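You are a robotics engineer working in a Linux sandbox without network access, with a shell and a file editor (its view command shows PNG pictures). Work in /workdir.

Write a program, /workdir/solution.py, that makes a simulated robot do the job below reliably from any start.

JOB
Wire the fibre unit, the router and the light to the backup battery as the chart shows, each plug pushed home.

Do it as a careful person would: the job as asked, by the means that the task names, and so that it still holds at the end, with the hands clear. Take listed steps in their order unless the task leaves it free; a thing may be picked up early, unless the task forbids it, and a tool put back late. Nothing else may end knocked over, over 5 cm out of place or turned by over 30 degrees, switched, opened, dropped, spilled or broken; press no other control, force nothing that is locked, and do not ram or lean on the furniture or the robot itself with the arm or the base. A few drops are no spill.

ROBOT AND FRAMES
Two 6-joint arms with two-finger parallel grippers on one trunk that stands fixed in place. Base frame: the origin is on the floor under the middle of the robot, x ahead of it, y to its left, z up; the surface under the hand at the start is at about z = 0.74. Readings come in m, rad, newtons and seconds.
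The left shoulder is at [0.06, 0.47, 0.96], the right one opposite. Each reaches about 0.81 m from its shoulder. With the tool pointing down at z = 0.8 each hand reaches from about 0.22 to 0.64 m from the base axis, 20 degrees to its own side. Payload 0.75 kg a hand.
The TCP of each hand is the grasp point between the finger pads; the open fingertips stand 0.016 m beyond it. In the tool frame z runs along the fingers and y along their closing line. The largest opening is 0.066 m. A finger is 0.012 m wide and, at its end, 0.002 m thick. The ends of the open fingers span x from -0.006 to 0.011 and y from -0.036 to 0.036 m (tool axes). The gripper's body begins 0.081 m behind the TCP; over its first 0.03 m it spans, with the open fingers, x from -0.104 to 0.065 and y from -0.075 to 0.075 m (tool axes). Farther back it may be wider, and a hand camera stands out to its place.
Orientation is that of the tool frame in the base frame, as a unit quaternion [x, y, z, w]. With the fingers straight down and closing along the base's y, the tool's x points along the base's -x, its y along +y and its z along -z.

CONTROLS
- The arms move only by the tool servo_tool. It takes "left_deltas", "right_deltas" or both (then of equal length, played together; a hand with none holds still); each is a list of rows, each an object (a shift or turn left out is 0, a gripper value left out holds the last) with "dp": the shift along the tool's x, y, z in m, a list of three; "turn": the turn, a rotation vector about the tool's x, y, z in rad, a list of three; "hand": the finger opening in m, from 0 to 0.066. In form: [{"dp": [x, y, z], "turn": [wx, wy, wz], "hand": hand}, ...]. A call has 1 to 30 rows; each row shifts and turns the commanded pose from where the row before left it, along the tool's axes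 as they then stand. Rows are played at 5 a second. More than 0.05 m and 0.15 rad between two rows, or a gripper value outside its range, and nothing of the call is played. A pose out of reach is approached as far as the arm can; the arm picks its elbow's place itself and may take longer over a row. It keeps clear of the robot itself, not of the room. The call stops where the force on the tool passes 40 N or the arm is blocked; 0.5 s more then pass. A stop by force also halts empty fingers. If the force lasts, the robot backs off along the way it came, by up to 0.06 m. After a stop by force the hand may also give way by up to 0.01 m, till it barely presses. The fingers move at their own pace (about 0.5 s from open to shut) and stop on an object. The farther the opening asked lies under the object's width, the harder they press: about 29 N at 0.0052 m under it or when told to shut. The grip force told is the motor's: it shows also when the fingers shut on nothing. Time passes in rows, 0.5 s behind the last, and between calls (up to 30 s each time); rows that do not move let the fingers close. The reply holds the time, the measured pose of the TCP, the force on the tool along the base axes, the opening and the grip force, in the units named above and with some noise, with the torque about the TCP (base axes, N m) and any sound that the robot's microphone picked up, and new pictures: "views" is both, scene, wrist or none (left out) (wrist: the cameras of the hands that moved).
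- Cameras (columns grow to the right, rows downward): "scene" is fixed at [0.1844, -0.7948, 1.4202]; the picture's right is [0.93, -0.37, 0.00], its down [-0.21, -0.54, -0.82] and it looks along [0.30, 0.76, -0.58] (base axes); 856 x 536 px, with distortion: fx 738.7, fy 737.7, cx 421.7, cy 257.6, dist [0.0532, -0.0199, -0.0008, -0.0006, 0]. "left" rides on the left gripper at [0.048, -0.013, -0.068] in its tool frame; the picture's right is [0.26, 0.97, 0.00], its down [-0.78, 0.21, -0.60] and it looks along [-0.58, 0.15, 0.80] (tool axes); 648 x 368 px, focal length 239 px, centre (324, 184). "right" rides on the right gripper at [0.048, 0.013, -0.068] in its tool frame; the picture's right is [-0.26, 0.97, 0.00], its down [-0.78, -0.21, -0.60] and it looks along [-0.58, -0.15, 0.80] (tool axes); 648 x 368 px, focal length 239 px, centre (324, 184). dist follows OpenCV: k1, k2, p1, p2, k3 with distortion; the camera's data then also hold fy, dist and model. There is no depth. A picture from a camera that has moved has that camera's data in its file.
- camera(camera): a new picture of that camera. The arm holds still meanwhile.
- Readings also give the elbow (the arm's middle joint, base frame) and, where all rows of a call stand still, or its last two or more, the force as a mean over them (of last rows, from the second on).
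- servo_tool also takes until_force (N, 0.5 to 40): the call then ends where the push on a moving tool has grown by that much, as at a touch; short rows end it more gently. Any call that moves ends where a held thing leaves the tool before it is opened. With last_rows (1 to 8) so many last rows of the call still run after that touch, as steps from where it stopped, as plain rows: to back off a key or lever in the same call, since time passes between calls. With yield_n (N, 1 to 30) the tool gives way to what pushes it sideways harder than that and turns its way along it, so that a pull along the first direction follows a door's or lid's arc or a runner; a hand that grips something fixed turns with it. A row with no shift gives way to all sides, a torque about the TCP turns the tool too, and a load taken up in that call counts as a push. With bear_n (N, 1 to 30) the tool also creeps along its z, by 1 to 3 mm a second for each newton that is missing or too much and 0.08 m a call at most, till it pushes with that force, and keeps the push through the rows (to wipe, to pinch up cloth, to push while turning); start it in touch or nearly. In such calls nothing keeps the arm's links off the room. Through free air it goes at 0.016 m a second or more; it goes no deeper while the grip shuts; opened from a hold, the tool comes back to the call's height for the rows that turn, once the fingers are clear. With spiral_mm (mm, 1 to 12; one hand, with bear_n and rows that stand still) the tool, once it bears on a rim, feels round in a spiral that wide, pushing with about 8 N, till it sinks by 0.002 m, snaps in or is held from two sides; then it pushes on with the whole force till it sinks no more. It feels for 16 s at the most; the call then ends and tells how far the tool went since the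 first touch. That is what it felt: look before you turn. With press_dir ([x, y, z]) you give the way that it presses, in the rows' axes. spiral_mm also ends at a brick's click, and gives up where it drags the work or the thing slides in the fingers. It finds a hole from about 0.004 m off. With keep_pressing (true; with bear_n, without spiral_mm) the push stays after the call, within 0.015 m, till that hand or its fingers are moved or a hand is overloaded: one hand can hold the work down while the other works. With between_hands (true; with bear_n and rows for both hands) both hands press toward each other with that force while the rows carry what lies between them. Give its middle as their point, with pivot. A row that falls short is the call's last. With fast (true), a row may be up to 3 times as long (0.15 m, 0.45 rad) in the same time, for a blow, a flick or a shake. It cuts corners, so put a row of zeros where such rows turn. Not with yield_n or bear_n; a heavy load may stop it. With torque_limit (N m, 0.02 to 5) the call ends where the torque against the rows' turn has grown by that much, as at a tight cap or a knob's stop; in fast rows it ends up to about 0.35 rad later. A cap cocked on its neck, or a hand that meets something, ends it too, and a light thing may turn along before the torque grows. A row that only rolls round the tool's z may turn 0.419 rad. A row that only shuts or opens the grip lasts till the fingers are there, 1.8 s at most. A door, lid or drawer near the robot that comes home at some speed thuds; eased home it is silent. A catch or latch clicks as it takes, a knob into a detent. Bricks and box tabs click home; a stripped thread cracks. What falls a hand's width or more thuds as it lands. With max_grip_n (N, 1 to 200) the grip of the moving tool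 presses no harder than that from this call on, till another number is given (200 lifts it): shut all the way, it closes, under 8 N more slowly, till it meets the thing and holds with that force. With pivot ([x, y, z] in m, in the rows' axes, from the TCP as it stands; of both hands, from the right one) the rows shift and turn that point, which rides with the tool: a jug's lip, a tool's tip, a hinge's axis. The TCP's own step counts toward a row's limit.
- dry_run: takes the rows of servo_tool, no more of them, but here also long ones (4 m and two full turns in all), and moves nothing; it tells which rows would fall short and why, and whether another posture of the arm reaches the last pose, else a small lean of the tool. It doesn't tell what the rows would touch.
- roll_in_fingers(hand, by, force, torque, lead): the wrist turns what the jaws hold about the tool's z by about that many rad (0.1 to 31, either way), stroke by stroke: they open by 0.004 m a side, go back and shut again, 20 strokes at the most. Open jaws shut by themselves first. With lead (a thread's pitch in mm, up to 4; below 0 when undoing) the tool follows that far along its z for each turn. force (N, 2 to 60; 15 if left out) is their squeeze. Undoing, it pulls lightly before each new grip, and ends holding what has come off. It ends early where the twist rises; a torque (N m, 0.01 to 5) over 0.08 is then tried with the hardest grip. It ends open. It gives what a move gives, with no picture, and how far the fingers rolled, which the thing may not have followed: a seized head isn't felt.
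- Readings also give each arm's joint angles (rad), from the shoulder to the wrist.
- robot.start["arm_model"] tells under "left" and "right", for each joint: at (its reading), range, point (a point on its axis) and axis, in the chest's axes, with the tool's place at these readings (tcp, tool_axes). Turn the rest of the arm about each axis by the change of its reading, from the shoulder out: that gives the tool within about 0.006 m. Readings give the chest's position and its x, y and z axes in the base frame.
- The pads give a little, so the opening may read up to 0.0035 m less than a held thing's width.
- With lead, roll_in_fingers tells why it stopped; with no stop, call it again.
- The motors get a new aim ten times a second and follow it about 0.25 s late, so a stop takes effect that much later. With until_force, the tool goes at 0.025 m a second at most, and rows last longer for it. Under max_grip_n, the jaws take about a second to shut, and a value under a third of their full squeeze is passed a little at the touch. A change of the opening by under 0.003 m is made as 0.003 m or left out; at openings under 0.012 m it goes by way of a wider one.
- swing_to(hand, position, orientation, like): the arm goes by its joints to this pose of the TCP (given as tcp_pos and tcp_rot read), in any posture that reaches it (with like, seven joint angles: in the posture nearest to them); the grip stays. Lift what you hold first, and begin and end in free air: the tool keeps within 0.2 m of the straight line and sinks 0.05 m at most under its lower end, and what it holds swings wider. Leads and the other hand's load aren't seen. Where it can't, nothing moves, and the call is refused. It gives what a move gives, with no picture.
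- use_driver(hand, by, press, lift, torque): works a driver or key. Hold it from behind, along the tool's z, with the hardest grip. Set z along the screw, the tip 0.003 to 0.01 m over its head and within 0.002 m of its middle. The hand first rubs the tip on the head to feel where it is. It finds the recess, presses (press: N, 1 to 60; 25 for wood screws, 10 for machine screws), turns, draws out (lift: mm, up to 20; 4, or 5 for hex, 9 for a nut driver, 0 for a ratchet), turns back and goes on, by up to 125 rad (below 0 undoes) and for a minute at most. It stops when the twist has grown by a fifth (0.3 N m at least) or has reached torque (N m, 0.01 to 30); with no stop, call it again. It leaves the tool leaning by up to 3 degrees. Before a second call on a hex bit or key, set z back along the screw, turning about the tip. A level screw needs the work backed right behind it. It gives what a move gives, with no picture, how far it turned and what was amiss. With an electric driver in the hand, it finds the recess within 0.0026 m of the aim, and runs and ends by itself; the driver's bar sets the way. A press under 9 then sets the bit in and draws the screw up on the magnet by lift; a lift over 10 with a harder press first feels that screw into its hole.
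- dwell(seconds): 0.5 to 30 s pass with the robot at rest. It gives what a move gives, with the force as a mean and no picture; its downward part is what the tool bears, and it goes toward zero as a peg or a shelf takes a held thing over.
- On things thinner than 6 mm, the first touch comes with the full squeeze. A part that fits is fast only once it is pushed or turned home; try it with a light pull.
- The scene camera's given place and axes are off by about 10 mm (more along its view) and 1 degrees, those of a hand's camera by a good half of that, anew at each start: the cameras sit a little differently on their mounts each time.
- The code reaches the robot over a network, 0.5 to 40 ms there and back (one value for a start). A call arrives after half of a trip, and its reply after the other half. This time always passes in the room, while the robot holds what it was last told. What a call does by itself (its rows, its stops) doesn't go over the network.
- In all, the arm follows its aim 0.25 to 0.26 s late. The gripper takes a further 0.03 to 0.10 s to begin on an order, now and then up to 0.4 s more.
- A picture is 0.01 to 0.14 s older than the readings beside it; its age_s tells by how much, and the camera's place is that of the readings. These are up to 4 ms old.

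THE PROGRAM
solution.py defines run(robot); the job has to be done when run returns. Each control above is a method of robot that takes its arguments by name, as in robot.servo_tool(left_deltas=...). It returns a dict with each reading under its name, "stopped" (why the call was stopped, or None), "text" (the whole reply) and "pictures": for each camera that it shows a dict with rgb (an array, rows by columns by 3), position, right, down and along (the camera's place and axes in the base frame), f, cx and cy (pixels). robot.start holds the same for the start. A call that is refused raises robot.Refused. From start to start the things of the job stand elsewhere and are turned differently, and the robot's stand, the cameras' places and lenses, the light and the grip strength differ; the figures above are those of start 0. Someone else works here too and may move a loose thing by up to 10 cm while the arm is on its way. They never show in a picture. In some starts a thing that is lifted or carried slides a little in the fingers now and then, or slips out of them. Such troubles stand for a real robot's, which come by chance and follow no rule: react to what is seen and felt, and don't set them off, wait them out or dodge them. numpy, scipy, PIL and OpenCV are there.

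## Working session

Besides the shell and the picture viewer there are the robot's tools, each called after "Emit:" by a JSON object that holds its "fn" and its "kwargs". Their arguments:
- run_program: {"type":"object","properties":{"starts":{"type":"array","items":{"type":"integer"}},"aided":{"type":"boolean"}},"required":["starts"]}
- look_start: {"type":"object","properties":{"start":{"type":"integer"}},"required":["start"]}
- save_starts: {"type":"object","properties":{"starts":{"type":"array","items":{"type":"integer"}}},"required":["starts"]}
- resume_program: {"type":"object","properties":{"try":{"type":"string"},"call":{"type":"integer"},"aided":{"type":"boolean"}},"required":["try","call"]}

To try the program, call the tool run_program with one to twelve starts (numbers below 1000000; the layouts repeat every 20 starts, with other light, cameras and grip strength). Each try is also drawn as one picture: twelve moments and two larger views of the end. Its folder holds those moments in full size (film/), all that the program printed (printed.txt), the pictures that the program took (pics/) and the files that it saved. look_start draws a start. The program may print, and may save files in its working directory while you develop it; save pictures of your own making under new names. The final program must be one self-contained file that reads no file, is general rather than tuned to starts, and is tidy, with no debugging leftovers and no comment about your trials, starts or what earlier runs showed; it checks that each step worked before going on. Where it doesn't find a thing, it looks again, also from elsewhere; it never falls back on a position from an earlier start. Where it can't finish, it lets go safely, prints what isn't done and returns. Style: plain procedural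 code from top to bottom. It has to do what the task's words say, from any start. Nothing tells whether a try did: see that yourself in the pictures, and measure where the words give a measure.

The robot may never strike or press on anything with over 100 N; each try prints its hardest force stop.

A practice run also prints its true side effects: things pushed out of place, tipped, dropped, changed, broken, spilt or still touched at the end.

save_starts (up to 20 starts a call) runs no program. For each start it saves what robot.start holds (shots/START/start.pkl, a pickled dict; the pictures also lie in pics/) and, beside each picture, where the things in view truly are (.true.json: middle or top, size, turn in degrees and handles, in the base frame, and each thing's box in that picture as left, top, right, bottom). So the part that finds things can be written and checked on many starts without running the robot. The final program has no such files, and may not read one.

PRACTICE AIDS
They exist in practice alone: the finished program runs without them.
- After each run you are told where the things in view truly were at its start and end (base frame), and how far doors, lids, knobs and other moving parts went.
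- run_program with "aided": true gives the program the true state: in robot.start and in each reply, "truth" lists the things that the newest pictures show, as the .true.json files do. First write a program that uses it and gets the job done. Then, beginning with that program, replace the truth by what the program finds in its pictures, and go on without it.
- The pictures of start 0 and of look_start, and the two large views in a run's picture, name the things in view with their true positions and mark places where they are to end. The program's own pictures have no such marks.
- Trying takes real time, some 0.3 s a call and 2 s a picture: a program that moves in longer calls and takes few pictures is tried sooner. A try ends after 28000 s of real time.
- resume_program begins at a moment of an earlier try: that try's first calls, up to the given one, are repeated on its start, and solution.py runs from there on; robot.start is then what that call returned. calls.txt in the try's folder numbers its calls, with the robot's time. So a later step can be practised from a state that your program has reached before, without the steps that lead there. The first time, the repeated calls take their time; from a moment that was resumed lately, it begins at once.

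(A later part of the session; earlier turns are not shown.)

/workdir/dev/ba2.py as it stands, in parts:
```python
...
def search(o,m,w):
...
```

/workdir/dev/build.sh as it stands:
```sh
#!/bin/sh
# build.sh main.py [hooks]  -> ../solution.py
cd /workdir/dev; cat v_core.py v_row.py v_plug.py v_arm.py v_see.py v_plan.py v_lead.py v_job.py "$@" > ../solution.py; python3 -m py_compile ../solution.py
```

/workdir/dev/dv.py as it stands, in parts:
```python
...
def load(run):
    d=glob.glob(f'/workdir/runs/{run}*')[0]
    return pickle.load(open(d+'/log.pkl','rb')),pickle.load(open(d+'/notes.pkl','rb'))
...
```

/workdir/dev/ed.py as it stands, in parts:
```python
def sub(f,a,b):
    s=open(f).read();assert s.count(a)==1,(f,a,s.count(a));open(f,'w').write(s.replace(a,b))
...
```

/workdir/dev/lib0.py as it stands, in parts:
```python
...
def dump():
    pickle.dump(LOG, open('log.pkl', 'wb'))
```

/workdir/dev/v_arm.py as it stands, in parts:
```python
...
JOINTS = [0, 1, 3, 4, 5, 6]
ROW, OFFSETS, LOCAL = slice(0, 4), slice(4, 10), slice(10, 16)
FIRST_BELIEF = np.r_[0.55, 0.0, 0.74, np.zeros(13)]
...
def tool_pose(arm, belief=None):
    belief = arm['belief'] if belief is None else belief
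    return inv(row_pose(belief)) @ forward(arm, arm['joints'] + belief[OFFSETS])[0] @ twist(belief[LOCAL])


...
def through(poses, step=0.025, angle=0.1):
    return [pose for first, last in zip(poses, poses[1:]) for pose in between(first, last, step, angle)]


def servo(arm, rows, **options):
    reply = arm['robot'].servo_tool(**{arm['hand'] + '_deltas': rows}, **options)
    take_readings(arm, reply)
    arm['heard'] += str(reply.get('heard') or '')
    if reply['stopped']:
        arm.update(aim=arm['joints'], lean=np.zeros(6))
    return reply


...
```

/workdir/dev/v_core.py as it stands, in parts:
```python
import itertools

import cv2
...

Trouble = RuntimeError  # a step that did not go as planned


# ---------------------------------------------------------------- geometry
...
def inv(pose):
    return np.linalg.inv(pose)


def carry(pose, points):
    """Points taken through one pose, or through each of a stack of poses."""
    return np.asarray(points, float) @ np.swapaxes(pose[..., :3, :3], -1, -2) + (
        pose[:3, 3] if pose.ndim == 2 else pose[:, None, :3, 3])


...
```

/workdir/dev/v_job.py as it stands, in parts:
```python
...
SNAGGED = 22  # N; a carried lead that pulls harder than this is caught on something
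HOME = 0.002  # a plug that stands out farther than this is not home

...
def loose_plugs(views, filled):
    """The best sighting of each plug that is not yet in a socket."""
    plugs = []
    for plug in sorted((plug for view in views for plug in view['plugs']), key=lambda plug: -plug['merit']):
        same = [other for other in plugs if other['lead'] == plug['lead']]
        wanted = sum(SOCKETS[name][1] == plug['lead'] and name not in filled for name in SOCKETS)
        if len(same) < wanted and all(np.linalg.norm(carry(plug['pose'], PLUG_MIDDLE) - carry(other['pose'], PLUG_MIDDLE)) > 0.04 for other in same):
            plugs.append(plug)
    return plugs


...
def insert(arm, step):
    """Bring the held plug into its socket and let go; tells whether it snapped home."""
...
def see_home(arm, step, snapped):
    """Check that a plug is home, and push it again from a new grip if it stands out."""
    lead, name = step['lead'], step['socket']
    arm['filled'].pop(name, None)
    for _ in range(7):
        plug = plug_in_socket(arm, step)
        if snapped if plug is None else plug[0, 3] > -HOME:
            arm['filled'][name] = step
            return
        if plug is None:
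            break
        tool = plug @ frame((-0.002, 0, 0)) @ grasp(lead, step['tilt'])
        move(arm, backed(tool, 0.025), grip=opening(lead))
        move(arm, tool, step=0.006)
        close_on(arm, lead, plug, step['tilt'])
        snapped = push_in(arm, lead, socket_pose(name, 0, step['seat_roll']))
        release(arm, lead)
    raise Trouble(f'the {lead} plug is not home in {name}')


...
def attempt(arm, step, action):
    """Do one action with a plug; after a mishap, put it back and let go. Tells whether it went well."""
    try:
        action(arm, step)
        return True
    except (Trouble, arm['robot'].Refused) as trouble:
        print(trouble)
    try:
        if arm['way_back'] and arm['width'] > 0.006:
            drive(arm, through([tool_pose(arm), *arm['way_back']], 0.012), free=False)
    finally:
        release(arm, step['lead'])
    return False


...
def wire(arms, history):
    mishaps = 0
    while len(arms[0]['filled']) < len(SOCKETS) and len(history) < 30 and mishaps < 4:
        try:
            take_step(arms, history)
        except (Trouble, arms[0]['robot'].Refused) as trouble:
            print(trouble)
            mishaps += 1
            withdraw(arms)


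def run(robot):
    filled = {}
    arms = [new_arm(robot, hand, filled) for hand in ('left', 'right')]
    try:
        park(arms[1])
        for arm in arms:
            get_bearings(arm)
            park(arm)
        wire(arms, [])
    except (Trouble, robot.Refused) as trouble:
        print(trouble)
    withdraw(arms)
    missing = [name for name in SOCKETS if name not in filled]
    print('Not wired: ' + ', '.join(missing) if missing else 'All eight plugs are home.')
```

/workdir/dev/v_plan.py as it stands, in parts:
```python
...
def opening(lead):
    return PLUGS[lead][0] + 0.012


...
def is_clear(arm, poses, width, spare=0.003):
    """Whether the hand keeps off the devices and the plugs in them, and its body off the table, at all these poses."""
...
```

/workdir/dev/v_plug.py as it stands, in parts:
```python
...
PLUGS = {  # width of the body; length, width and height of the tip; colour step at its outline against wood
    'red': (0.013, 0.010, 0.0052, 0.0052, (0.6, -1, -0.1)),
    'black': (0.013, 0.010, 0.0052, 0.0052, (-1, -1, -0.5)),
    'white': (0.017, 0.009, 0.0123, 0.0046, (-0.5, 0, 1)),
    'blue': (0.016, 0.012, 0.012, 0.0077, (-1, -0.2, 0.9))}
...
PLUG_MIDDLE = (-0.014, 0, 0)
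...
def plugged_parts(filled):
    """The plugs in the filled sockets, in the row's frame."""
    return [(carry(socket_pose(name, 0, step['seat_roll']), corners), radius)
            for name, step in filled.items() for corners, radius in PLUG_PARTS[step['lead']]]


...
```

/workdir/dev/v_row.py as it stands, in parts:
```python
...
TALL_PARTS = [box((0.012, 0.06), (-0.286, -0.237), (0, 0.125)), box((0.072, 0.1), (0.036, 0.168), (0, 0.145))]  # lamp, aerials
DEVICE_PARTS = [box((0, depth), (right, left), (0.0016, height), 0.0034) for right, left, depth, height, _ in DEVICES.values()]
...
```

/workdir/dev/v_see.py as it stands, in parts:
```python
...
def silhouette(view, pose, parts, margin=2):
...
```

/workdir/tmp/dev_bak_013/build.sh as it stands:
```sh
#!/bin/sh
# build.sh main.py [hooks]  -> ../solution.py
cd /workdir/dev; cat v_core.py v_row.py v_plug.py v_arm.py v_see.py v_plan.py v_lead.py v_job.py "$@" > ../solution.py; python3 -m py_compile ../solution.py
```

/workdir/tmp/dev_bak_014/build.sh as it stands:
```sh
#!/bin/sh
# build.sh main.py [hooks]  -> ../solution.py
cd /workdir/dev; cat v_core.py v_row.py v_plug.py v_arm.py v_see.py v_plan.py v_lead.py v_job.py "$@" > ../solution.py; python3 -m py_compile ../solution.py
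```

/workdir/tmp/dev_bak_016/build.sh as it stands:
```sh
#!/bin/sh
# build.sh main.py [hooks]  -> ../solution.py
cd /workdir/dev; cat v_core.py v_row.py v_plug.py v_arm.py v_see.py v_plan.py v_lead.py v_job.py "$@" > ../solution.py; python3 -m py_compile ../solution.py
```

```bash
cd /workdir; cat dev/held3.py; cat dev/held2.py; cat dev/dv.py; grep -n -A14 "battery 5 V'" runs/016_start71/out.txt | cut -c1-330 | head -40
```

```text
# truth of the held plug vs. grasp-derived and fitted pose
exec(open("dv.py").read())
def rowtrue(arm):
    b=arm['belief'];return np.array([0.5046 if b[0]<.53 else .5546, -0.038 if b[1]<-.013 else .012, .74])
for run in sys.argv[1:]:
    L,N=load(run);print(run);first=None;last=-9
    for n in N:
        if n['kind']=='plug':first=None
        if n['kind']=='push':print('      push',n['out']);continue
        if n['kind']!='held':continue
        arm=n['arm']
        if first is None:first=n['held'];print('  --',n['lead'],arm['hand'])
        tr=[t for t in L[n['index']][2].get('truth',[]) if 'plug' in t['name'] and n['lead'] in t['name']]
        if not tr:continue
        T=tool_pose(arm);cx=(PLUGS[n['lead']][1]-.038)/2
        t=min(tr,key=lambda t:np.linalg.norm(np.array(t['centre'])-rowtrue(arm)-T[:3,3]))
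        c=np.array(t['centre'])-rowtrue(arm);P0=T@first;P=T@n['pose']
        ext=(t['foot_top_z'][1]-t['foot_top_z'][0])*1e3
        e=lambda P:(carry(inv(P),c)-(cx,0,0))*1e3
        print(f"  {n['index']:4d} z{P0[2,3]*1e3:3.0f} grasp: err {e(P0).round(1)} pitch {mm(P0)[4]:5.1f} | fit: err {e(P).round(1)} pitch {mm(P)[4]:5.1f} | ext {ext:.0f} tilt {t['tilt']} roll {mm(P0)[5]}")
# python3 held2.py RUN first last  -> held fits with outline (green = fit, red = prior)
exec(open("dv.py").read())
run=sys.argv[1]; a,b=int(sys.argv[2]),int(sys.argv[3])
L,N=load(run);T=[]
for n in N:
    if n['kind']=='held' and a<=n['index']<=b:
        arm=n['arm'];v=mkview(L,n['index'],arm)
        P=arm['mount']@n['pose'];Q=arm['mount']@n['held']
        c=project(v,carry(P,[(-.012,0,0)]))[0]
        sets=[(carry(p,plug_outline(inv(p)[:3,3],n['lead'])[:,:3]),col) for p,col in((Q,(0,0,255)),(P,(0,255,0)))]
        tr=[t for t in L[n['index']][2].get('truth',[]) if 'plug' in t['name'] and n['lead'] in t['name']]
        T.append(tile(v,c,2.2,(400,400),sets,f"{n['index']} {mm(n['pose'])[[0,2,4]]}"))
        print(n['index'],mm(n['pose']),mm(tool_pose(arm)@n['pose']),[{k:v for k,v in t.items() if k!='box'} for t in tr])
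sheet(T,4)
# dev viewing helpers: exec the solution parts
import pickle,sys,glob
for f in('v_core','v_row','v_plug','v_arm','v_see','v_plan','v_lead'): exec(open(f'/workdir/dev/{f}.py').read())
np.set_printoptions(precision=4, suppress=True, linewidth=220)
def mm(pose): return np.r_[pose[:3, 3] * 1e3, np.degrees(Rotation.from_matrix(pose[:3, :3]).as_euler('ZYX'))].round(1)
def load(run):
    d=glob.glob(f'/workdir/runs/{run}*')[0]
    return pickle.load(open(d+'/log.pkl','rb')),pickle.load(open(d+'/notes.pkl','rb'))
def mkview(L,i,arm,hidden=()):
    picture=L[i][2]['pictures'][arm['hand']]
    view = dict(raw=picture['rgb'],rgb=cv2.GaussianBlur(picture['rgb'].astype(np.float32), (0, 0), 0.6), f=picture['f'],centre=np.array([picture['cx'], picture['cy']]) - 0.5)
    view['inside'] = np.pad(np.ones(np.subtract(view['rgb'].shape[:2], 4), np.float32), 2)
    view['clear'] = view['inside'] * ~silhouette(view, arm['mount'], finger_parts(arm['width']) + list(hidden))
    view['colours']=lead_colours(view['rgb'])
    return view
def tile(view,c,z,size,sets,label='',gamma=.7):
    w,h=size;c=np.array(c);M=np.array([[-z,0,w/2+z*c[0]],[0,-z,h/2+z*c[1]]])
    im=cv2.warpAffine(view['raw'],M,(w,h),flags=cv2.INTER_CUBIC);im=(255*(im/255.)**gamma).astype(np.uint8)[:,:,::-1].copy()
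    for pts,col in sets:
        for u in project(view,pts):cv2.circle(im,tuple(np.round((-(u-c)*z+(w/2,h/2))*16).astype(int)),16,col,-1,cv2.LINE_AA,4)
    cv2.putText(im,label,(4,14),0,.5,(0,255,255),1);return im
def sheet(T,cols,name='a'):
    while len(T)%cols:T.append(T[0]*0)
    cv2.imwrite(f'/workdir/tmp/{name}.png',np.vstack([np.hstack(T[i:i+cols]) for i in range(0,len(T),cols)]))
23:125 STEP ('right', {'action': 'insert', 'plug': '-106.1 -20.4 5.1 61.9 0.0 0.0', 'trouble': 0.81, 'socket': 'battery 5 V', 'total': 1.63, 'tilt': 0.47, 'roll': 0.0, 'seat_roll': 0.0, 'cost': 0.05}) cpu 39
24-128  plug -107.2 -13.9 5.6 67.2 1.2 -1.8 s0.87 l0.86
25-130  plug -108.5 -15.0 6.8 67.5 -0.1 -0.9 s0.78 l0.81
26-132  plug -108.8 -15.5 6.9 67.9 -0.2 -1.6 s0.75 l0.70
27-135  closed 0.016 off -1.4 -2.6 3.8 0.1 0.2 -0.7 [-4.2 -6.5  2.6]
28-153  push white False 0:-9.8 4:-6.8 4:-6.7 8:-6.4 12:-6.4 16:-6.4 0:-6.5 max 31 yz [(1.0, -0.8), (-0.5, 0.1), (-0.1, -0.1)]
29-168  push white False 0:-8.9 0:-7.0 0:-6.5 4:-6.4 8:-6.4 12:-6.3 16:-6.5 0:-6.6 max 33 yz [(0.1, -1.3), (0.7, -2.3), (0.9, -2.6)]
30-191  push white False 0:-8.1 0:-6.9 0:-6.6 4:-5.2 4:-4.8 8:-3.9 12:-3.4 16:-2.8 18:-2.6 20:-2.5 22:-2.4 22:-1.8 26:4.5 26:11.2 26:11.3 0:11.2 max 38 yz [(0.2, 1.7), (-0.1, 1.9), (-0.5, 7.4)]
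31-196  seat battery 5 V -3.6 -148.2 36.4 -0.3 -0.1 0.6 s0.92
32-199  closed 0.016 off -4.0 -0.7 -0.9 -0.2 0.2 -0.1 [-7.2 -4.7  4.6]
33-205    > servo_tool {'heard': 'snap'}
34-207  push white True 0:-3.5 4:-3.5 8:-3.5 12:-3.2 16:-1.1 16:0.4* 8:0.4 0:0.6 max 28 yz [(-0.7, 0.2), (-0.5, -0.3), (-0.4, -0.0)]
35-211  seat battery 5 V 0.2 -148.3 36.2 -0.3 1.1 -0.4 s0.97
36-226 SURVEY t 343.8 black -178 222 91 m0.80 | black -105 -92 -61 m0.78 | blue -59 336 88 m0.93 | blue -65 37 -91 m0.87 | red -153 270 83 m0.90 | red -218 -269 -97 m0.90
37-226 STEP ('left', {'action': 'insert', 'plug': '-65.4 37.2 5.8 -90.7 0.0 0.0', 'trouble': 0.13, 'socket': 'router data', 'total': 0.87, 'tilt': 0.27, 'roll': 0.0, 'seat_roll': 0.0, 'cost': 0.32}) cpu 51
```

```bash
cd /workdir/dev; cat > held4.py <<'E'
exec(open("dv.py").read())
def rowtrue(arm):
    b=arm['belief'];return np.array([0.5046 if b[0]<.53 else .5546, -0.038 if b[1]<-.013 else .012, .74])
ALL=[]
for d in sorted(sum([glob.glob(f'/workdir/runs/{r}_start*') for r in sys.argv[1:]],[])):
    L,N=pickle.load(open(d+'/log.pkl','rb')),pickle.load(open(d+'/notes.pkl','rb'))
    seq=[]
    def flush():
        if seq:
            E=np.array([s[1] for s in seq]); ALL.append((d[-12:],seq[0][0],seq[0][2],E,[s[3] for s in seq],[s[4] for s in seq]))
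        seq.clear()
    for n in N:
        if n['kind'] in('plug','push'): flush()
        if n['kind']!='held':continue
        arm=n['arm']
        tr=[t for t in L[n['index']][2].get('truth',[]) if 'plug' in t['name'] and n['lead'] in t['name']]
        if not tr:continue
        T=tool_pose(arm);cx=(PLUGS[n['lead']][1]-.038)/2
        t=min(tr,key=lambda t:np.linalg.norm(np.array(t['centre'])-rowtrue(arm)-T[:3,3]))
        c=np.array(t['centre'])-rowtrue(arm);P0=T@n['held']
        seq.append((n['index'],(carry(inv(P0),c)-(cx,0,0))*1e3,n['lead'],t.get('tilt'),round((t['foot_top_z'][1]-t['foot_top_z'][0])*1e3)))
    flush()
pickle.dump(ALL,open('/workdir/tmp/held4.pkl','wb'))
last=np.array([a[3][-1] for a in ALL if len(a[3])>=3]);print(len(last),last.mean(0),last.std(0))
for a in ALL:
    E=a[3]
    if np.abs(E[-1]).max()>2.3 and np.abs(E[-1]).max()<60 and len(E)>1 or (a[5][-1]>16 and a[2] in('white','blue')): print(a[0],a[1],a[2],E.round(1).tolist(),a[4],a[5])
E
timeout 560 python3 held4.py 014 015 016
```

```text
240 [0.3119 0.2899 0.2774] [0.9554 0.4828 0.8472]
/014_start51 138 white [[-1.2, -0.5, 1.2], [0.2, 0.3, -0.1], [-0.6, 0.0, -0.1]] [79, 85, 85] [22, 17, 18]
/014_start52 88 blue [[1.1, -0.5, 2.2], [0.3, -0.0, 2.8], [0.2, 0.2, 2.4]] [91, 90, 90] [16, 13, 13]
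/014_start54 392 white [[2.0, 0.3, 0.5], [2.4, -0.3, -0.2], [2.4, 0.4, -0.1]] [89, 90, 89] [14, 13, 13]
/014_start55 88 blue [[0.5, -0.6, -0.3], [0.6, 0.2, -0.6], [1.4, 1.0, -0.7]] [90, 96, 96] [13, 19, 18]
/014_start57 55 blue [[1.4, -0.1, 3.0], [1.7, 1.0, 2.8], [2.0, 0.9, 2.8]] [89, 90, 90] [16, 14, 14]
/014_start57 158 blue [[1.1, 0.5, 0.1], [0.8, 0.4, -1.1], [0.7, 0.9, -0.4]] [90, 95, 94] [13, 17, 17]
/014_start57 413 white [[0.8, -0.3, 2.3], [1.1, -0.3, 0.3], [0.6, -0.0, -0.8]] [89, 94, 94] [14, 17, 17]
/015_start40 507 black [[4.1, 0.2, -4.4], [3.4, -0.4, -5.9], [4.0, -0.7, -5.9]] [90, 89, 89] [14, 15, 14]
/015_start41 109 blue [[-2.8, 0.4, 2.3], [-2.6, 1.2, 1.9], [-2.2, 1.2, 2.5]] [82, 83, 83] [21, 19, 19]
/015_start47 330 black [[0.4, -0.5, 3.5], [0.1, 0.4, 1.9], [-0.3, 0.2, 2.9]] [90, 89, 89] [14, 14, 13]
/015_start48 171 white [[-3.0, -0.3, 3.9], [-2.7, -0.2, 2.8], [-3.0, -0.3, 2.7]] [82, 83, 82] [19, 19, 19]
/015_start48 190 white [[-2.2, 0.2, 2.9], [-2.3, -0.5, 3.3]] [82, 83] [20, 19]
/015_start48 294 blue [[1.5, -0.3, 0.5], [1.8, 0.7, -0.1], [2.5, 0.4, 0.4]] [89, 90, 90] [14, 13, 13]
/016_start60 238 black [[-2.8, 0.1, 3.7], [-2.3, -0.6, 2.5], [-2.2, -0.5, 2.8]] [86, 86, 86] [16, 17, 16]
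/016_start67 377 white [[0.6, -0.5, -1.2]] [91] [18]
/016_start67 590 white [[1.0, 0.3, 1.1], [1.8, 0.6, 1.0], [2.3, 0.5, 0.3]] [89, 90, 89] [14, 13, 14]
/016_start71 137 white [[-1.7, 0.0, 1.9], [-1.8, -0.4, 0.8], [-1.5, -0.3, 0.0]] [80, 80, 80] [21, 21, 21]
/016_start71 154 white [[-1.3, 0.4, 0.6], [-1.2, -0.2, 0.8]] [79, 80] [22, 21]
/016_start71 169 white [[-1.2, 0.5, 0.2], [-1.5, -0.4, 0.8]] [79, 81] [22, 21]
/016_start71 192 white [[-15.2, -0.1, -4.0]] [85] [18]
```

View /workdir/runs/016_start71/film.png

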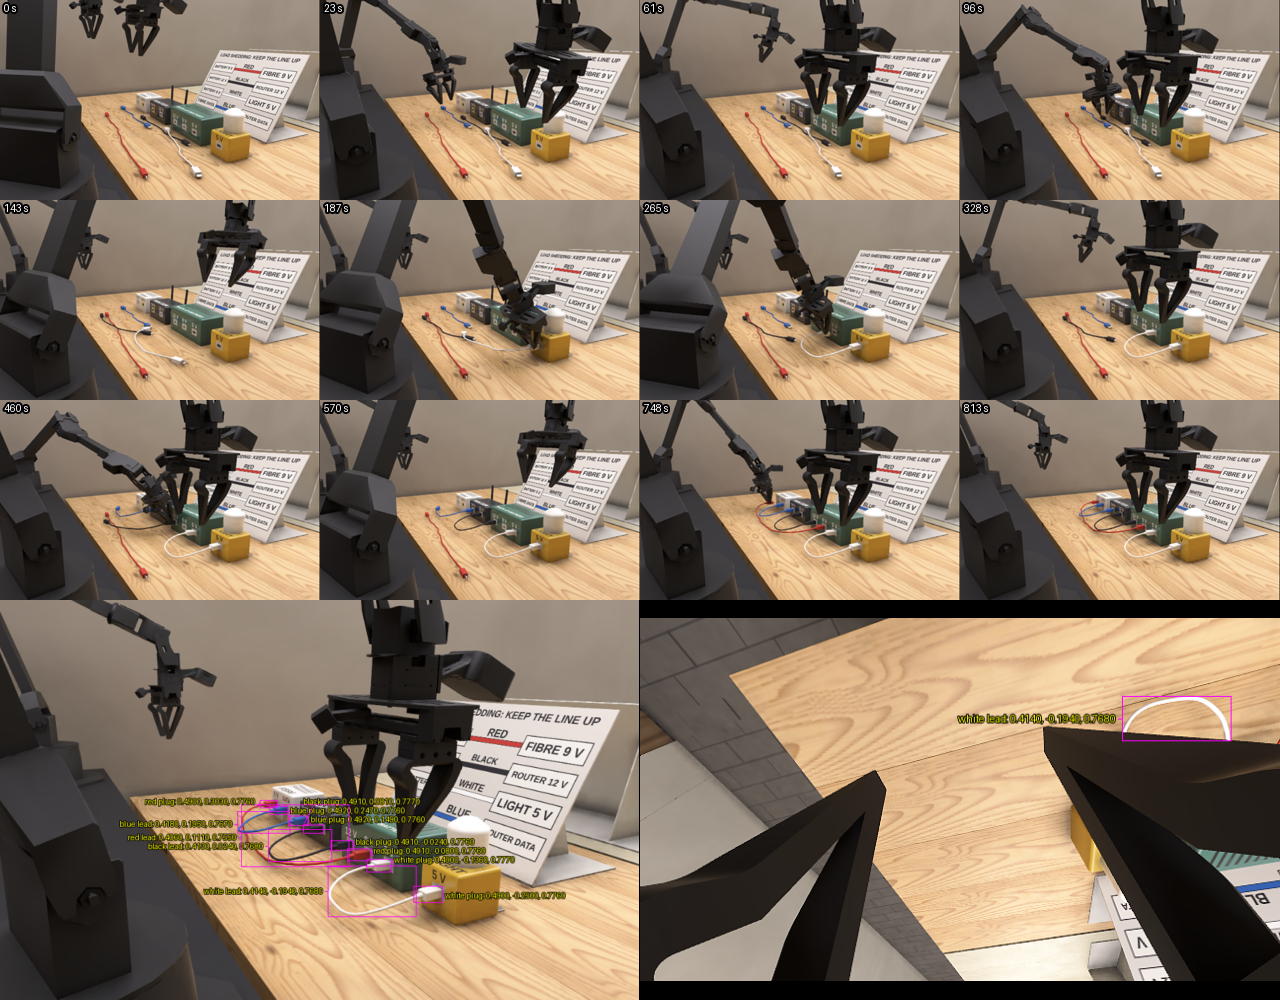

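```bash
cd /workdir/dev; cat > unused.py <<'E'
import ast,re,sys,collections
src=open('/workdir/solution.py').read(); tree=ast.parse(src)
loads=collections.Counter(n.id for n in ast.walk(tree) if isinstance(n,ast.Name) and isinstance(n.ctx,ast.Load))
for node in tree.body:
    names=[]
    if isinstance(node,ast.FunctionDef): names=[node.name]
    elif isinstance(node,ast.Assign): names=[n.id for t in node.targets for n in ast.walk(t) if isinstance(n,ast.Name)]
    elif isinstance(node,(ast.Import,ast.ImportFrom)): names=[a.asname or a.name for a in node.names]
    for n in names:
        if not loads[n]: print('unused global',n)
for f in ast.walk(tree):
    if isinstance(f,ast.FunctionDef):
        ld={n.id for n in ast.walk(f) if isinstance(n,ast.Name) and isinstance(n.ctx,ast.Load)}
        st={n.id for n in ast.walk(f) if isinstance(n,ast.Name) and isinstance(n.ctx,ast.Store)}|{a.arg for a in f.args.args}
        for n in st-ld-{'_'}: print('unused local',f.name,n)
keys=collections.Counter([k.arg for n in ast.walk(tree) if isinstance(n,ast.Call) and (getattr(n.func,'id','')=='dict' or getattr(n.func,'attr','')=='update') for k in n.keywords if k.arg])
for k in keys:
    if not re.search(r"\['%s'\]|'%s' in"%(k,k),src): print('unused key',k)
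print('long lines',[(i+1,len(l)) for i,l in enumerate(src.split('\n')) if len(l)>140])
print(len(src.split('\n')),'lines')
E
./build.sh; python3 unused.py; cat ed.py
```

```text
unused global ROW
unused global run
unused local insertions views
unused local shifts views
unused key insert
unused key shift
unused key pull
long lines [(662, 158), (670, 143), (764, 145), (839, 159), (863, 151), (1025, 142), (1066, 144), (1176, 149)]
1475 lines
def sub(f,a,b):
    s=open(f).read();assert s.count(a)==1,(f,a,s.count(a));open(f,'w').write(s.replace(a,b))
def cut(f,a,b,new):
    s=open(f).read();i=s.index(a);j=s.index(b,i) if b else len(s);open(f,'w').write(s[:i]+new+s[j:])
```

```bash
cd /workdir/dev; for n in 662 670 764 839 863 1025 1066 1176; do sed -n ${n}p ../solution.py; done; awk 'length>120' ../solution.py | wc -l; awk 'length>130' ../solution.py | wc -l
```

```text
OFF_PLUG = np.array([(x, 0, 0) for x in (13, 17, 21)] + [(x, side * y, 0) for x, y in ((-7, 16), (-20, 16), (-40, 10), (-46, 10)) for side in (-1, 1)]) / 1000
    return dict(view, camera=camera, clear=view['clear'] * ~silhouette(view, camera, DEVICE_PARTS + TALL_PARTS + plugged_parts(arm['filled'])))
UNDER_FINGERS = np.array([(x, side * y, -3) for x in range(-25, -4, 2) for y in range(2, 10) for side in (-1, 1)]) / 1000  # from the body's side
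    if not (is_clear(arm, through(down), opening(lead)) and is_clear(arm, through(way, 0.03, 0.2), PLUGS[lead][0]) and is_clear(arm, way[-1:], opening(lead))):
    ways = sorted((abs(tilt - 0.3) + 2 * abs(roll), tilt, roll) for tilt in (0.5, 0.3, 0.1, -0.1) for roll in (0, -0.15, 0.15, -0.3, 0.3, -0.45, 0.45))
    poses = [socket_pose(name) for name in ENDS[lead] if name in arms[0]['filled']] + [plug['pose'] for plug in plugs if plug['lead'] == lead]
    riders = sum(other['lead'] in shape['under'] and not any(other['plugged']) and cdist(line, other['fine']).min() < 0.012 for other in shapes)
        if len(same) < wanted and all(np.linalg.norm(carry(plug['pose'], PLUG_MIDDLE) - carry(other['pose'], PLUG_MIDDLE)) > 0.04 for other in same):
58
24
```

```bash
cd /workdir/dev; cat > /tmp/e1.py <<'E'
import sys; sys.path.insert(0,'/workdir/dev')
from ed import *
sub('v_core.py','import itertools\n','''"""Wire the fibre unit, the router and the light to the backup battery.

Both hands first find the row of devices with their cameras. Then, plug by plug: look over the table, choose the plug
that gives the least trouble, take it, push it into its socket, and check by sound and sight that it is home.
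"""
import itertools
''')
sub('v_arm.py',"ROW, OFFSETS, LOCAL = slice(0, 4), slice(4, 10), slice(10, 16)","OFFSETS, LOCAL = slice(4, 10), slice(10, 16)  # parts of a belief, after the row's place and heading")
sub('v_arm.py',"""    reply = arm['robot'].servo_tool(**{arm['hand'] + '_deltas': rows}, **options)
""","""    try:
        reply = arm['robot'].servo_tool(**{arm['hand'] + '_deltas': rows}, **options)
    except arm['robot'].Refused as refusal:
        raise Trouble(str(refusal)) from refusal
""")
sub('v_core.py',"Trouble = RuntimeError  # a step that did not go as planned\n","Trouble = RuntimeError  # a step that did not go as planned\nMISHAPS = (Trouble, ValueError)  # the latter is a fit that has no solution\n")
s=open('v_job.py').read()
for a in ("(Trouble, arm['robot'].Refused)","(Trouble, arms[0]['robot'].Refused)","(Trouble, robot.Refused)"): s=s.replace(a,'MISHAPS')
open('v_job.py','w').write(s)
sub('v_job.py',"HOME = 0.002  # a plug that stands out farther than this is not home","HOME = {False: 0.002, True: 0.0027}  # how far a plug may seem to stand out, by whether it was heard to snap")
sub('v_job.py',"plug[0, 3] > -HOME:","plug[0, 3] > -HOME[snapped]:")
sub('v_see.py',"OFF_PLUG = np.array([(x, 0, 0) for x in (13, 17, 21)] + [(x,","OFF_PLUG = np.array([(x, 0, 0) for x in (13, 17, 21)]\n                    + [(x,")
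sub('v_see.py',"""    return dict(view, camera=camera, clear=view['clear'] * ~silhouette(view, camera, DEVICE_PARTS + TALL_PARTS + plugged_parts(arm['filled'])))""",
"""    hidden = silhouette(view, camera, DEVICE_PARTS + TALL_PARTS + plugged_parts(arm['filled']))
    return dict(view, camera=camera, clear=view['clear'] * ~hidden)""")
sub('v_plan.py',"UNDER_FINGERS = np.array([(x, side * y, -3) for x in range(-25, -4, 2) for y in range(2, 10) for side in (-1, 1)]) / 1000  # from the body's side",
"UNDER_FINGERS = np.array([(x, side * y, -3) for x in range(-25, -4, 2) for y in range(2, 10)  # y from the body's side\n                          for side in (-1, 1)]) / 1000")
sub('v_plan.py',"""    if not (is_clear(arm, through(down), opening(lead)) and is_clear(arm, through(way, 0.03, 0.2), PLUGS[lead][0]) and is_clear(arm, way[-1:], opening(lead))):""",
"""    if not (is_clear(arm, through(down) + way[-1:], opening(lead)) and is_clear(arm, through(way, 0.03, 0.2), PLUGS[lead][0])):""")
sub('v_plan.py',"for tilt in (0.5, 0.3, 0.1, -0.1) for roll in (0, -0.15, 0.15, -0.3, 0.3, -0.45, 0.45))","\n                  for tilt in (0.5, 0.3, 0.1, -0.1) for roll in (0, -0.15, 0.15, -0.3, 0.3, -0.45, 0.45))")
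sub('v_plan.py',"tilt, roll) \n","tilt, roll)\n")
sub('v_lead.py',"""if name in arms[0]['filled']] + [plug['pose'] for plug in plugs if plug['lead'] == lead]""","""if name in arms[0]['filled']]
    poses += [plug['pose'] for plug in plugs if plug['lead'] == lead]""")
sub('v_lead.py',"cdist(line, other['fine']).min() < 0.012 for other in shapes)","cdist(line, other['fine']).min() < 0.012\n                 for other in shapes)")
sub('v_job.py',"""        same = [other for other in plugs if other['lead'] == plug['lead']]
""","""        same = [carry(other['pose'], PLUG_MIDDLE) for other in plugs if other['lead'] == plug['lead']]
""")
sub('v_job.py',"np.linalg.norm(carry(plug['pose'], PLUG_MIDDLE) - carry(other['pose'], PLUG_MIDDLE)) > 0.04 for other in same)","np.linalg.norm(carry(plug['pose'], PLUG_MIDDLE) - middle) > 0.04 for middle in same)")
E
python3 /tmp/e1.py && ./build.sh && python3 unused.py; awk 'length>128 {print FILENAME":"FNR": "$0}' v_core.py v_row.py v_plug.py v_arm.py v_see.py v_plan.py v_lead.py v_job.py
```

```text
unused global run
unused local insertions views
unused local shifts views
unused key insert
unused key shift
unused key pull
long lines []
1490 lines
v_row.py:31:     knuckle = np.array([(18.1 + 12.5 * np.cos(a), y, -52.8 + 12.5 * np.sin(a)) for a in np.arange(12) * np.pi / 6 for y in (7, 25)]
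v_row.py:97:         seen, model = ((t - (t * weight).sum(1, keepdims=True) / total) * weight for t in (sample(image, pixels), ROW_TONES[near]))
v_plug.py:71:     apart = 1 - cv2.dilate(colours['blue'], np.ones((5, 5))) * (np.abs(image[..., 0] + 0.25) < 0.33)  # blue blurred into wood is grey
v_arm.py:126:         aims.append(np.where(moves, goal + lean * arm['play'], aims[-1]) if free else goal + lean * arm['play'] + load / STIFFNESS)
v_see.py:12:         points = np.vstack([ahead] + [ahead + (far - ahead) * (0.004 - ahead[:, 2:]) / (far[2] - ahead[:, 2:]) for far in behind])
v_see.py:42:         shots.append((dict(view, clear=view['inside']), arm['width'], cv2.GaussianBlur(tones(view['rgb'])[..., 0], (0, 0), 1.5)))
v_see.py:48:             outer, inner = (sample(brightness, project(view, carry(poses, rows[:, :3] + gap * rows[:, 3:6]))) for gap in (0.0015, -0.0015))
v_see.py:56:         fit = fit_outline(view, prior, doubt, lambda seen_from: finger_outline(seen_from, width), (4, 3, 2, 1.5, 1, 1), pose, eye)
v_see.py:100:         start = search_pose(row_likeness(view, prior), prior, spread * 2, pivot, seed=attempt) if attempt % 2 == 0 else fit['pose']
v_see.py:122:         return sample(likeness, project(view, carry(poses, inner))).mean(1) - sample(likeness, project(view, carry(poses, outer))).mean(1)
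v_see.py:243:         cells.append(np.where((away < LENGTHS[lead] - 0.035) & (colours[lead].ravel() > 0.5), away - 0.15 * tolls, -np.inf).argmax())
v_plan.py:9: HAND_BODY = np.r_[[(x, y, z) for x in np.linspace(-0.104, 0.065, 10) for y in np.linspace(-0.075, 0.075, 9) for z in (-0.081, -0.111)],
v_lead.py:63:     return new_shape(lead, settle(resample(loop, round(LENGTHS[lead] / LINK) + 1), [socket_pose(ENDS[lead][0])] * 3, True), (True, True))
v_lead.py:152:     since = {step['lead'] for step in itertools.takewhile(lambda step: step['lead'] != lead, (s for s in history[::-1] if s['done']))}
v_lead.py:156:     shape['covered'] = [plug is None or clutter(views, carry(plug, ON_TOP), lead).round().mean() > 0.06 for plug in shape['plugs']]
v_lead.py:177:     for x, y, yaw in itertools.product((-0.09, -0.13, -0.17, -0.21), (-0.06, 0, 0.06, 0.12, 0.18), (0.9, 1.4)) if plug is not None else ():
v_lead.py:200:                 cost = 12 * crowded + 0.5 * riders + 0.4 * anchored * max(0, 7 - k)  # near its socket the cable hangs in the air
v_job.py:116:     for distance, spread in ((0.03, (0.003, 0.003, 0.003, 0.05, 0.05, 0.05)), (0.016, (0.002, 0.002, 0.002, 0.05, 0.05, 0.03)), (0, None)):
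v_job.py:126:     if clutter([view], carry(plug, UNDER_FINGERS + np.sign(UNDER_FINGERS) * (0, PLUGS[lead][0] / 2, 0)), lead).round().mean() > 0.03:
v_job.py:127:         hold = grasp(lead, step['tilt'], step['roll'], np.clip(0.011 - plug[2, 3], 0, 2 * CABLE_RADIUS))  # stay above the other cable
```

```bash
cd /workdir; cp -r dev tmp/dev_bak_017; md5sum solution.py; grep -n "open(\|pickle\|truth" solution.py; tail -15 solution.py
```

```text
7d69a08bdf14f44bb5871ac547f2da50  solution.py

def run(robot):
    filled = {}
    arms = [new_arm(robot, hand, filled) for hand in ('left', 'right')]
    try:
        park(arms[1])
        for arm in arms:
            get_bearings(arm)
            park(arm)
        wire(arms, [])
    except MISHAPS as trouble:
        print(trouble)
    withdraw(arms)
    missing = [name for name in SOCKETS if name not in filled]
    print('Not wired: ' + ', '.join(missing) if missing else 'All eight plugs are home.')
```

Emit:
{"fn": "run_program", "kwargs": {"starts": [200,201,202,203,204,205,206,207,208,209], "aided": false}}

```text
start 200: the program ran to its end; ended at 1047 s after 621 calls; force stops 0; side effects: none; picture: runs/017_start200/film.png
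truly, at the start (base frame, m): blue lead middle [0.396, 0.12, 0.743]; blue plug middle [0.381, 0.257, 0.746], turned 6.0 degrees; blue plug middle [0.411, -0.016, 0.746], turned -174.0 degrees; black lead middle [0.436, -0.028, 0.743]; black plug middle [0.468, 0.114, 0.746], turned -12.0 degrees; black plug middle [0.405, -0.171, 0.746], turned 168.0 degrees; red lead middle [0.337, 0.008, 0.742]; red plug middle [0.289, 0.26, 0.746], turned 11.0 degrees; red plug middle [0.384, -0.243, 0.746], turned -169.0 degrees; white lead middle [0.44, -0.108, 0.744]; white plug middle [0.439, 0.037, 0.747], turned 6.0 degrees; white plug middle [0.427, -0.253, 0.746], turned 173.0 degrees
truly, at the end (base frame, m): blue lead middle [0.417, 0.143, 0.769]; blue plug middle [0.492, 0.197, 0.776], turned -89.0 degrees; blue plug middle [0.492, 0.099, 0.776], turned -89.0 degrees; black lead middle [0.413, -0.023, 0.765]; black plug middle [0.49, 0.031, 0.776], turned -89.0 degrees; black plug middle [0.491, -0.074, 0.776], turned -89.0 degrees; red lead middle [0.408, 0.054, 0.754]; red plug middle [0.491, 0.253, 0.776], turned -89.0 degrees; red plug middle [0.491, -0.13, 0.776], turned -91.0 degrees; white lead middle [0.414, -0.247, 0.769]; white plug middle [0.49, -0.186, 0.776], turned -90.0 degrees; white plug middle [0.49, -0.3, 0.777], turned -90.0 degrees
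All eight plugs are home.

start 201: the program ran to its end; ended at 1090 s after 643 calls; force stops 0; side effects: none; picture: runs/017_start201/film.png
truly, at the start (base frame, m): blue lead middle [0.471, 0.06, 0.743]; blue plug middle [0.468, 0.197, 0.746], turned 2.0 degrees; blue plug middle [0.466, -0.078, 0.746], turned 176.0 degrees; black lead middle [0.44, -0.104, 0.743]; black plug middle [0.453, 0.041, 0.746], turned -5.0 degrees; black plug middle [0.424, -0.249, 0.746], turned 174.0 degrees; red lead middle [0.389, 0.066, 0.742]; red plug middle [0.429, 0.319, 0.746], turned -9.0 degrees; red plug middle [0.348, -0.186, 0.746], turned 171.0 degrees; white lead middle [0.465, -0.295, 0.743]; white plug middle [0.494, -0.152, 0.746], turned -11.0 degrees; white plug middle [0.437, -0.437, 0.746], turned 169.0 degrees
truly, at the end (base frame, m): blue lead middle [0.468, 0.141, 0.767]; blue plug middle [0.542, 0.197, 0.776], turned -90.0 degrees; blue plug middle [0.542, 0.098, 0.776], turned -88.0 degrees; black lead middle [0.463, -0.024, 0.767]; black plug middle [0.54, 0.031, 0.776], turned -91.0 degrees; black plug middle [0.541, -0.074, 0.776], turned -90.0 degrees; red lead middle [0.456, 0.059, 0.755]; red plug middle [0.54, 0.253, 0.776], turned -89.0 degrees; red plug middle [0.54, -0.13, 0.776], turned -89.0 degrees; white lead middle [0.464, -0.246, 0.767]; white plug middle [0.54, -0.186, 0.776], turned -90.0 degrees; white plug middle [0.54, -0.3, 0.776], turned -90.0 degrees
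All eight plugs are home.

start 202: the program ran to its end; ended at 815 s after 517 calls; force stops 0; side effects: none; picture: runs/017_start202/film.png
truly, at the start (base frame, m): blue lead middle [0.456, 0.088, 0.743]; blue plug middle [0.469, 0.225, 0.746], turned -6.0 degrees; blue plug middle [0.453, -0.049, 0.75], turned -177.0 degrees; black lead middle [0.445, -0.085, 0.743]; black plug middle [0.473, 0.058, 0.746], turned -11.0 degrees; black plug middle [0.418, -0.228, 0.746], turned 169.0 degrees; red lead middle [0.408, 0.109, 0.743]; red plug middle [0.376, 0.362, 0.746], turned 8.0 degrees; red plug middle [0.44, -0.145, 0.747], turned -172.0 degrees; white lead middle [0.398, -0.313, 0.743]; white plug middle [0.335, -0.181, 0.746], turned 25.0 degrees; white plug middle [0.46, -0.444, 0.746], turned -155.0 degrees; wiring chart middle [0.785, -0.162, 0.873], turned -86.0 degrees
truly, at the end (base frame, m): blue lead middle [0.419, 0.141, 0.766]; blue plug middle [0.492, 0.197, 0.776], turned -89.0 degrees; blue plug middle [0.492, 0.099, 0.776], turned -89.0 degrees; black lead middle [0.414, -0.025, 0.76]; black plug middle [0.491, 0.031, 0.776], turned -90.0 degrees; black plug middle [0.49, -0.074, 0.776], turned -90.0 degrees; red lead middle [0.403, 0.063, 0.755]; red plug middle [0.49, 0.252, 0.776], turned -88.0 degrees; red plug middle [0.49, -0.129, 0.776], turned -92.0 degrees; white lead middle [0.414, -0.247, 0.769]; white plug middle [0.49, -0.186, 0.777], turned -90.0 degrees; white plug middle [0.49, -0.3, 0.776], turned -89.0 degrees
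All eight plugs are home.

start 203: the program ran to its end; ended at 705 s after 458 calls; force stops 0; side effects: none; picture: runs/017_start203/film.png
truly, at the start (base frame, m): blue lead middle [0.312, 0.119, 0.744]; blue plug middle [0.351, 0.25, 0.746], turned -17.0 degrees; blue plug middle [0.265, -0.011, 0.747], turned 156.0 degrees; black lead middle [0.449, 0.135, 0.743]; black plug middle [0.465, 0.28, 0.746], turned -6.0 degrees; black plug middle [0.433, -0.01, 0.746], turned 174.0 degrees; red lead middle [0.287, 0.081, 0.742]; red plug middle [0.268, 0.336, 0.746], turned 4.0 degrees; red plug middle [0.305, -0.174, 0.746], turned -177.0 degrees; white lead middle [0.35, -0.173, 0.743]; white plug middle [0.324, -0.03, 0.746], turned 10.0 degrees; white plug middle [0.375, -0.316, 0.746], turned -170.0 degrees; wiring chart middle [0.771, -0.228, 0.873], turned -81.0 degrees
truly, at the end (base frame, m): blue lead middle [0.418, 0.195, 0.769]; blue plug middle [0.492, 0.247, 0.776], turned -90.0 degrees; blue plug middle [0.492, 0.149, 0.776], turned -90.0 degrees; black lead middle [0.413, 0.024, 0.769]; black plug middle [0.491, 0.081, 0.776], turned -90.0 degrees; black plug middle [0.49, -0.024, 0.777], turned -90.0 degrees; red lead middle [0.405, 0.112, 0.755]; red plug middle [0.491, 0.303, 0.776], turned -89.0 degrees; red plug middle [0.49, -0.079, 0.777], turned -92.0 degrees; white lead middle [0.414, -0.196, 0.766]; white plug middle [0.49, -0.249, 0.776], turned -92.0 degrees
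All eight plugs are home.

start 204: the program ran to its end; ended at 704 s after 460 calls; force stops 0; side effects: none; picture: runs/017_start204/film.png
truly, at the start (base frame, m): blue lead middle [0.446, 0.051, 0.743]; blue plug middle [0.424, 0.186, 0.746], turned 9.0 degrees; blue plug middle [0.469, -0.085, 0.746], turned -171.0 degrees; black lead middle [0.365, -0.123, 0.743]; black plug middle [0.346, 0.021, 0.746], turned 8.0 degrees; black plug middle [0.385, -0.268, 0.746], turned -172.0 degrees; red lead middle [0.294, -0.106, 0.742]; red plug middle [0.311, 0.15, 0.746], turned -4.0 degrees; red plug middle [0.277, -0.361, 0.746], turned 176.0 degrees; white lead middle [0.426, -0.257, 0.743]; white plug middle [0.407, -0.112, 0.746], turned 8.0 degrees; white plug middle [0.446, -0.401, 0.746], turned -172.0 degrees
truly, at the end (base frame, m): blue lead middle [0.417, 0.143, 0.768]; blue plug middle [0.492, 0.197, 0.776], turned -89.0 degrees; blue plug middle [0.492, 0.098, 0.776], turned -88.0 degrees; black lead middle [0.414, -0.025, 0.767]; black plug middle [0.49, 0.031, 0.776], turned -90.0 degrees; black plug middle [0.491, -0.074, 0.776], turned -90.0 degrees; red lead middle [0.406, 0.06, 0.755]; red plug middle [0.491, 0.253, 0.776], turned -89.0 degrees; red plug middle [0.49, -0.13, 0.777], turned -89.0 degrees; white lead middle [0.414, -0.247, 0.767]; white plug middle [0.49, -0.186, 0.776], turned -90.0 degrees; white plug middle [0.49, -0.3, 0.776], turned -90.0 degrees
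All eight plugs are home.

start 205: the program ran to its end; ended at 799 s after 508 calls; force stops 0; side effects: none; picture: runs/017_start205/film.png
truly, at the start (base frame, m): blue lead middle [0.494, 0.114, 0.743]; blue plug middle [0.508, 0.25, 0.746], turned -6.0 degrees; blue plug middle [0.48, -0.023, 0.746], turned 174.0 degrees; black lead middle [0.446, 0.026, 0.743]; black plug middle [0.449, 0.171, 0.746], turned -1.0 degrees; black plug middle [0.444, -0.12, 0.75], turned 178.0 degrees; red lead middle [0.415, -0.003, 0.742]; red plug middle [0.352, 0.245, 0.746], turned 14.0 degrees; red plug middle [0.478, -0.25, 0.746], turned -166.0 degrees; white lead middle [0.394, -0.072, 0.743]; white plug middle [0.383, 0.073, 0.746], turned 4.0 degrees; white plug middle [0.405, -0.217, 0.746], turned -176.0 degrees
truly, at the end (base frame, m): blue lead middle [0.467, 0.194, 0.768]; blue plug middle [0.542, 0.247, 0.776], turned -89.0 degrees; blue plug middle [0.542, 0.149, 0.776], turned -91.0 degrees; black lead middle [0.464, 0.024, 0.764]; black plug middle [0.54, 0.081, 0.775], turned -90.0 degrees; black plug middle [0.54, -0.024, 0.776], turned -90.0 degrees; red lead middle [0.455, 0.11, 0.754]; red plug middle [0.539, 0.303, 0.776], turned -89.0 degrees; red plug middle [0.541, -0.08, 0.776], turned -90.0 degrees; white lead middle [0.464, -0.197, 0.764]; white plug middle [0.54, -0.251, 0.776], turned -88.0 degrees
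All eight plugs are home.

start 206: the program ran to its end; ended at 725 s after 468 calls; force stops 0; side effects: none; picture: runs/017_start206/film.png
truly, at the start (base frame, m): blue lead middle [0.516, 0.107, 0.743]; blue plug middle [0.511, 0.244, 0.746], turned 2.0 degrees; blue plug middle [0.52, -0.031, 0.746], turned -178.0 degrees; black lead middle [0.432, -0.045, 0.743]; black plug middle [0.406, 0.099, 0.746], turned 10.0 degrees; black plug middle [0.459, -0.188, 0.746], turned -169.0 degrees; red lead middle [0.411, 0.182, 0.742]; red plug middle [0.445, 0.435, 0.746], turned -8.0 degrees; red plug middle [0.377, -0.072, 0.746], turned 173.0 degrees; white lead middle [0.407, -0.1, 0.745]; white plug middle [0.337, 0.026, 0.747], turned 37.0 degrees; white plug middle [0.449, -0.238, 0.746], turned -169.0 degrees
truly, at the end (base frame, m): blue lead middle [0.467, 0.194, 0.767]; blue plug middle [0.542, 0.247, 0.776], turned -89.0 degrees; blue plug middle [0.542, 0.149, 0.776], turned -91.0 degrees; black lead middle [0.463, 0.026, 0.768]; black plug middle [0.541, 0.081, 0.776], turned -90.0 degrees; black plug middle [0.54, -0.024, 0.776], turned -91.0 degrees; red lead middle [0.456, 0.111, 0.755]; red plug middle [0.541, 0.303, 0.776], turned -89.0 degrees; red plug middle [0.541, -0.08, 0.776], turned -90.0 degrees; white lead middle [0.464, -0.195, 0.769]; white plug middle [0.54, -0.25, 0.776], turned -90.0 degrees
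All eight plugs are home.

start 207: the program ran to its end; ended at 1048 s after 618 calls; force stops 0; side effects: none; picture: runs/017_start207/film.png
truly, at the start (base frame, m): blue lead middle [0.387, 0.198, 0.743]; blue plug middle [0.362, 0.333, 0.746], turned 10.0 degrees; blue plug middle [0.417, 0.064, 0.746], turned -167.0 degrees; black lead middle [0.401, 0.011, 0.743]; black plug middle [0.405, 0.156, 0.747], turned -8.0 degrees; black plug middle [0.406, -0.135, 0.746], turned -179.0 degrees; red lead middle [0.342, -0.073, 0.743]; red plug middle [0.34, 0.183, 0.746], turned -6.0 degrees; red plug middle [0.364, -0.327, 0.746], turned -177.0 degrees; white lead middle [0.348, -0.073, 0.744]; white plug middle [0.366, 0.071, 0.746], turned -9.0 degrees; white plug middle [0.354, -0.216, 0.75], turned -170.0 degrees; wiring chart middle [0.729, -0.218, 0.873], turned -96.0 degrees
truly, at the end (base frame, m): blue lead middle [0.417, 0.196, 0.769]; blue plug middle [0.492, 0.247, 0.776], turned -90.0 degrees; blue plug middle [0.491, 0.15, 0.776], turned -91.0 degrees; black lead middle [0.413, 0.024, 0.769]; black plug middle [0.49, 0.081, 0.777], turned -90.0 degrees; black plug middle [0.491, -0.024, 0.776], turned -89.0 degrees; red lead middle [0.405, 0.111, 0.753]; red plug middle [0.49, 0.303, 0.775], turned -89.0 degrees; red plug middle [0.49, -0.079, 0.776], turned -92.0 degrees; white lead middle [0.414, -0.195, 0.766]; white plug middle [0.49, -0.136, 0.776], turned -90.0 degrees; white plug middle [0.49, -0.25, 0.776], turned -89.0 degrees
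All eight plugs are home.

start 208: the program ran to its end; ended at 843 s after 522 calls; force stops 0; side effects: none; picture: runs/017_start208/film.png
truly, at the start (base frame, m): blue lead middle [0.446, 0.12, 0.743]; blue plug middle [0.438, 0.257, 0.746], turned 4.0 degrees; blue plug middle [0.455, -0.017, 0.746], turned -176.0 degrees; black lead middle [0.403, -0.023, 0.743]; black plug middle [0.387, 0.122, 0.746], turned 6.0 degrees; black plug middle [0.419, -0.168, 0.746], turned -174.0 degrees; red lead middle [0.333, -0.024, 0.743]; red plug middle [0.29, 0.229, 0.746], turned 10.0 degrees; red plug middle [0.38, -0.275, 0.747], turned -165.0 degrees; white lead middle [0.384, -0.209, 0.743]; white plug middle [0.427, -0.07, 0.747], turned -21.0 degrees; white plug middle [0.354, -0.351, 0.746], turned 171.0 degrees
truly, at the end (base frame, m): blue lead middle [0.418, 0.193, 0.769]; blue plug middle [0.492, 0.247, 0.776], turned -90.0 degrees; blue plug middle [0.492, 0.148, 0.776], turned -88.0 degrees; black lead middle [0.413, 0.025, 0.767]; black plug middle [0.49, 0.081, 0.776], turned -90.0 degrees; black plug middle [0.491, -0.024, 0.776], turned -91.0 degrees; red lead middle [0.404, 0.11, 0.755]; red plug middle [0.49, 0.303, 0.776], turned -89.0 degrees; white lead middle [0.414, -0.196, 0.765]
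All eight plugs are home.

start 209: the program ran to its end; ended at 768 s after 501 calls; force stops 0; side effects: none; picture: runs/017_start209/film.png
truly, at the start (base frame, m): blue lead middle [0.474, 0.076, 0.743]; blue plug middle [0.474, 0.213, 0.746], turned 0.0 degrees; blue plug middle [0.474, -0.062, 0.746], turned 180.0 degrees; black lead middle [0.358, -0.121, 0.743]; black plug middle [0.346, 0.024, 0.746], turned 5.0 degrees; black plug middle [0.37, -0.267, 0.746], turned -176.0 degrees; red lead middle [0.317, 0.002, 0.742]; red plug middle [0.351, 0.255, 0.746], turned -8.0 degrees; red plug middle [0.283, -0.252, 0.746], turned 172.0 degrees; white lead middle [0.339, -0.232, 0.743]; white plug middle [0.331, -0.087, 0.746], turned 4.0 degrees; white plug middle [0.338, -0.378, 0.746], turned 176.0 degrees
truly, at the end (base frame, m): blue lead middle [0.417, 0.194, 0.769]; blue plug middle [0.492, 0.247, 0.776], turned -90.0 degrees; blue plug middle [0.492, 0.149, 0.777], turned -90.0 degrees; black lead middle [0.413, 0.025, 0.767]; black plug middle [0.491, 0.081, 0.776], turned -90.0 degrees; black plug middle [0.49, -0.024, 0.776], turned -91.0 degrees; red lead middle [0.406, 0.111, 0.754]; red plug middle [0.49, 0.303, 0.776], turned -91.0 degrees; red plug middle [0.491, -0.08, 0.776], turned -90.0 degrees; white lead middle [0.414, -0.195, 0.769]; white plug middle [0.49, -0.135, 0.777], turned -92.0 degrees; white plug middle [0.49, -0.25, 0.776], turned -90.0 degrees
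All eight plugs are home.
```

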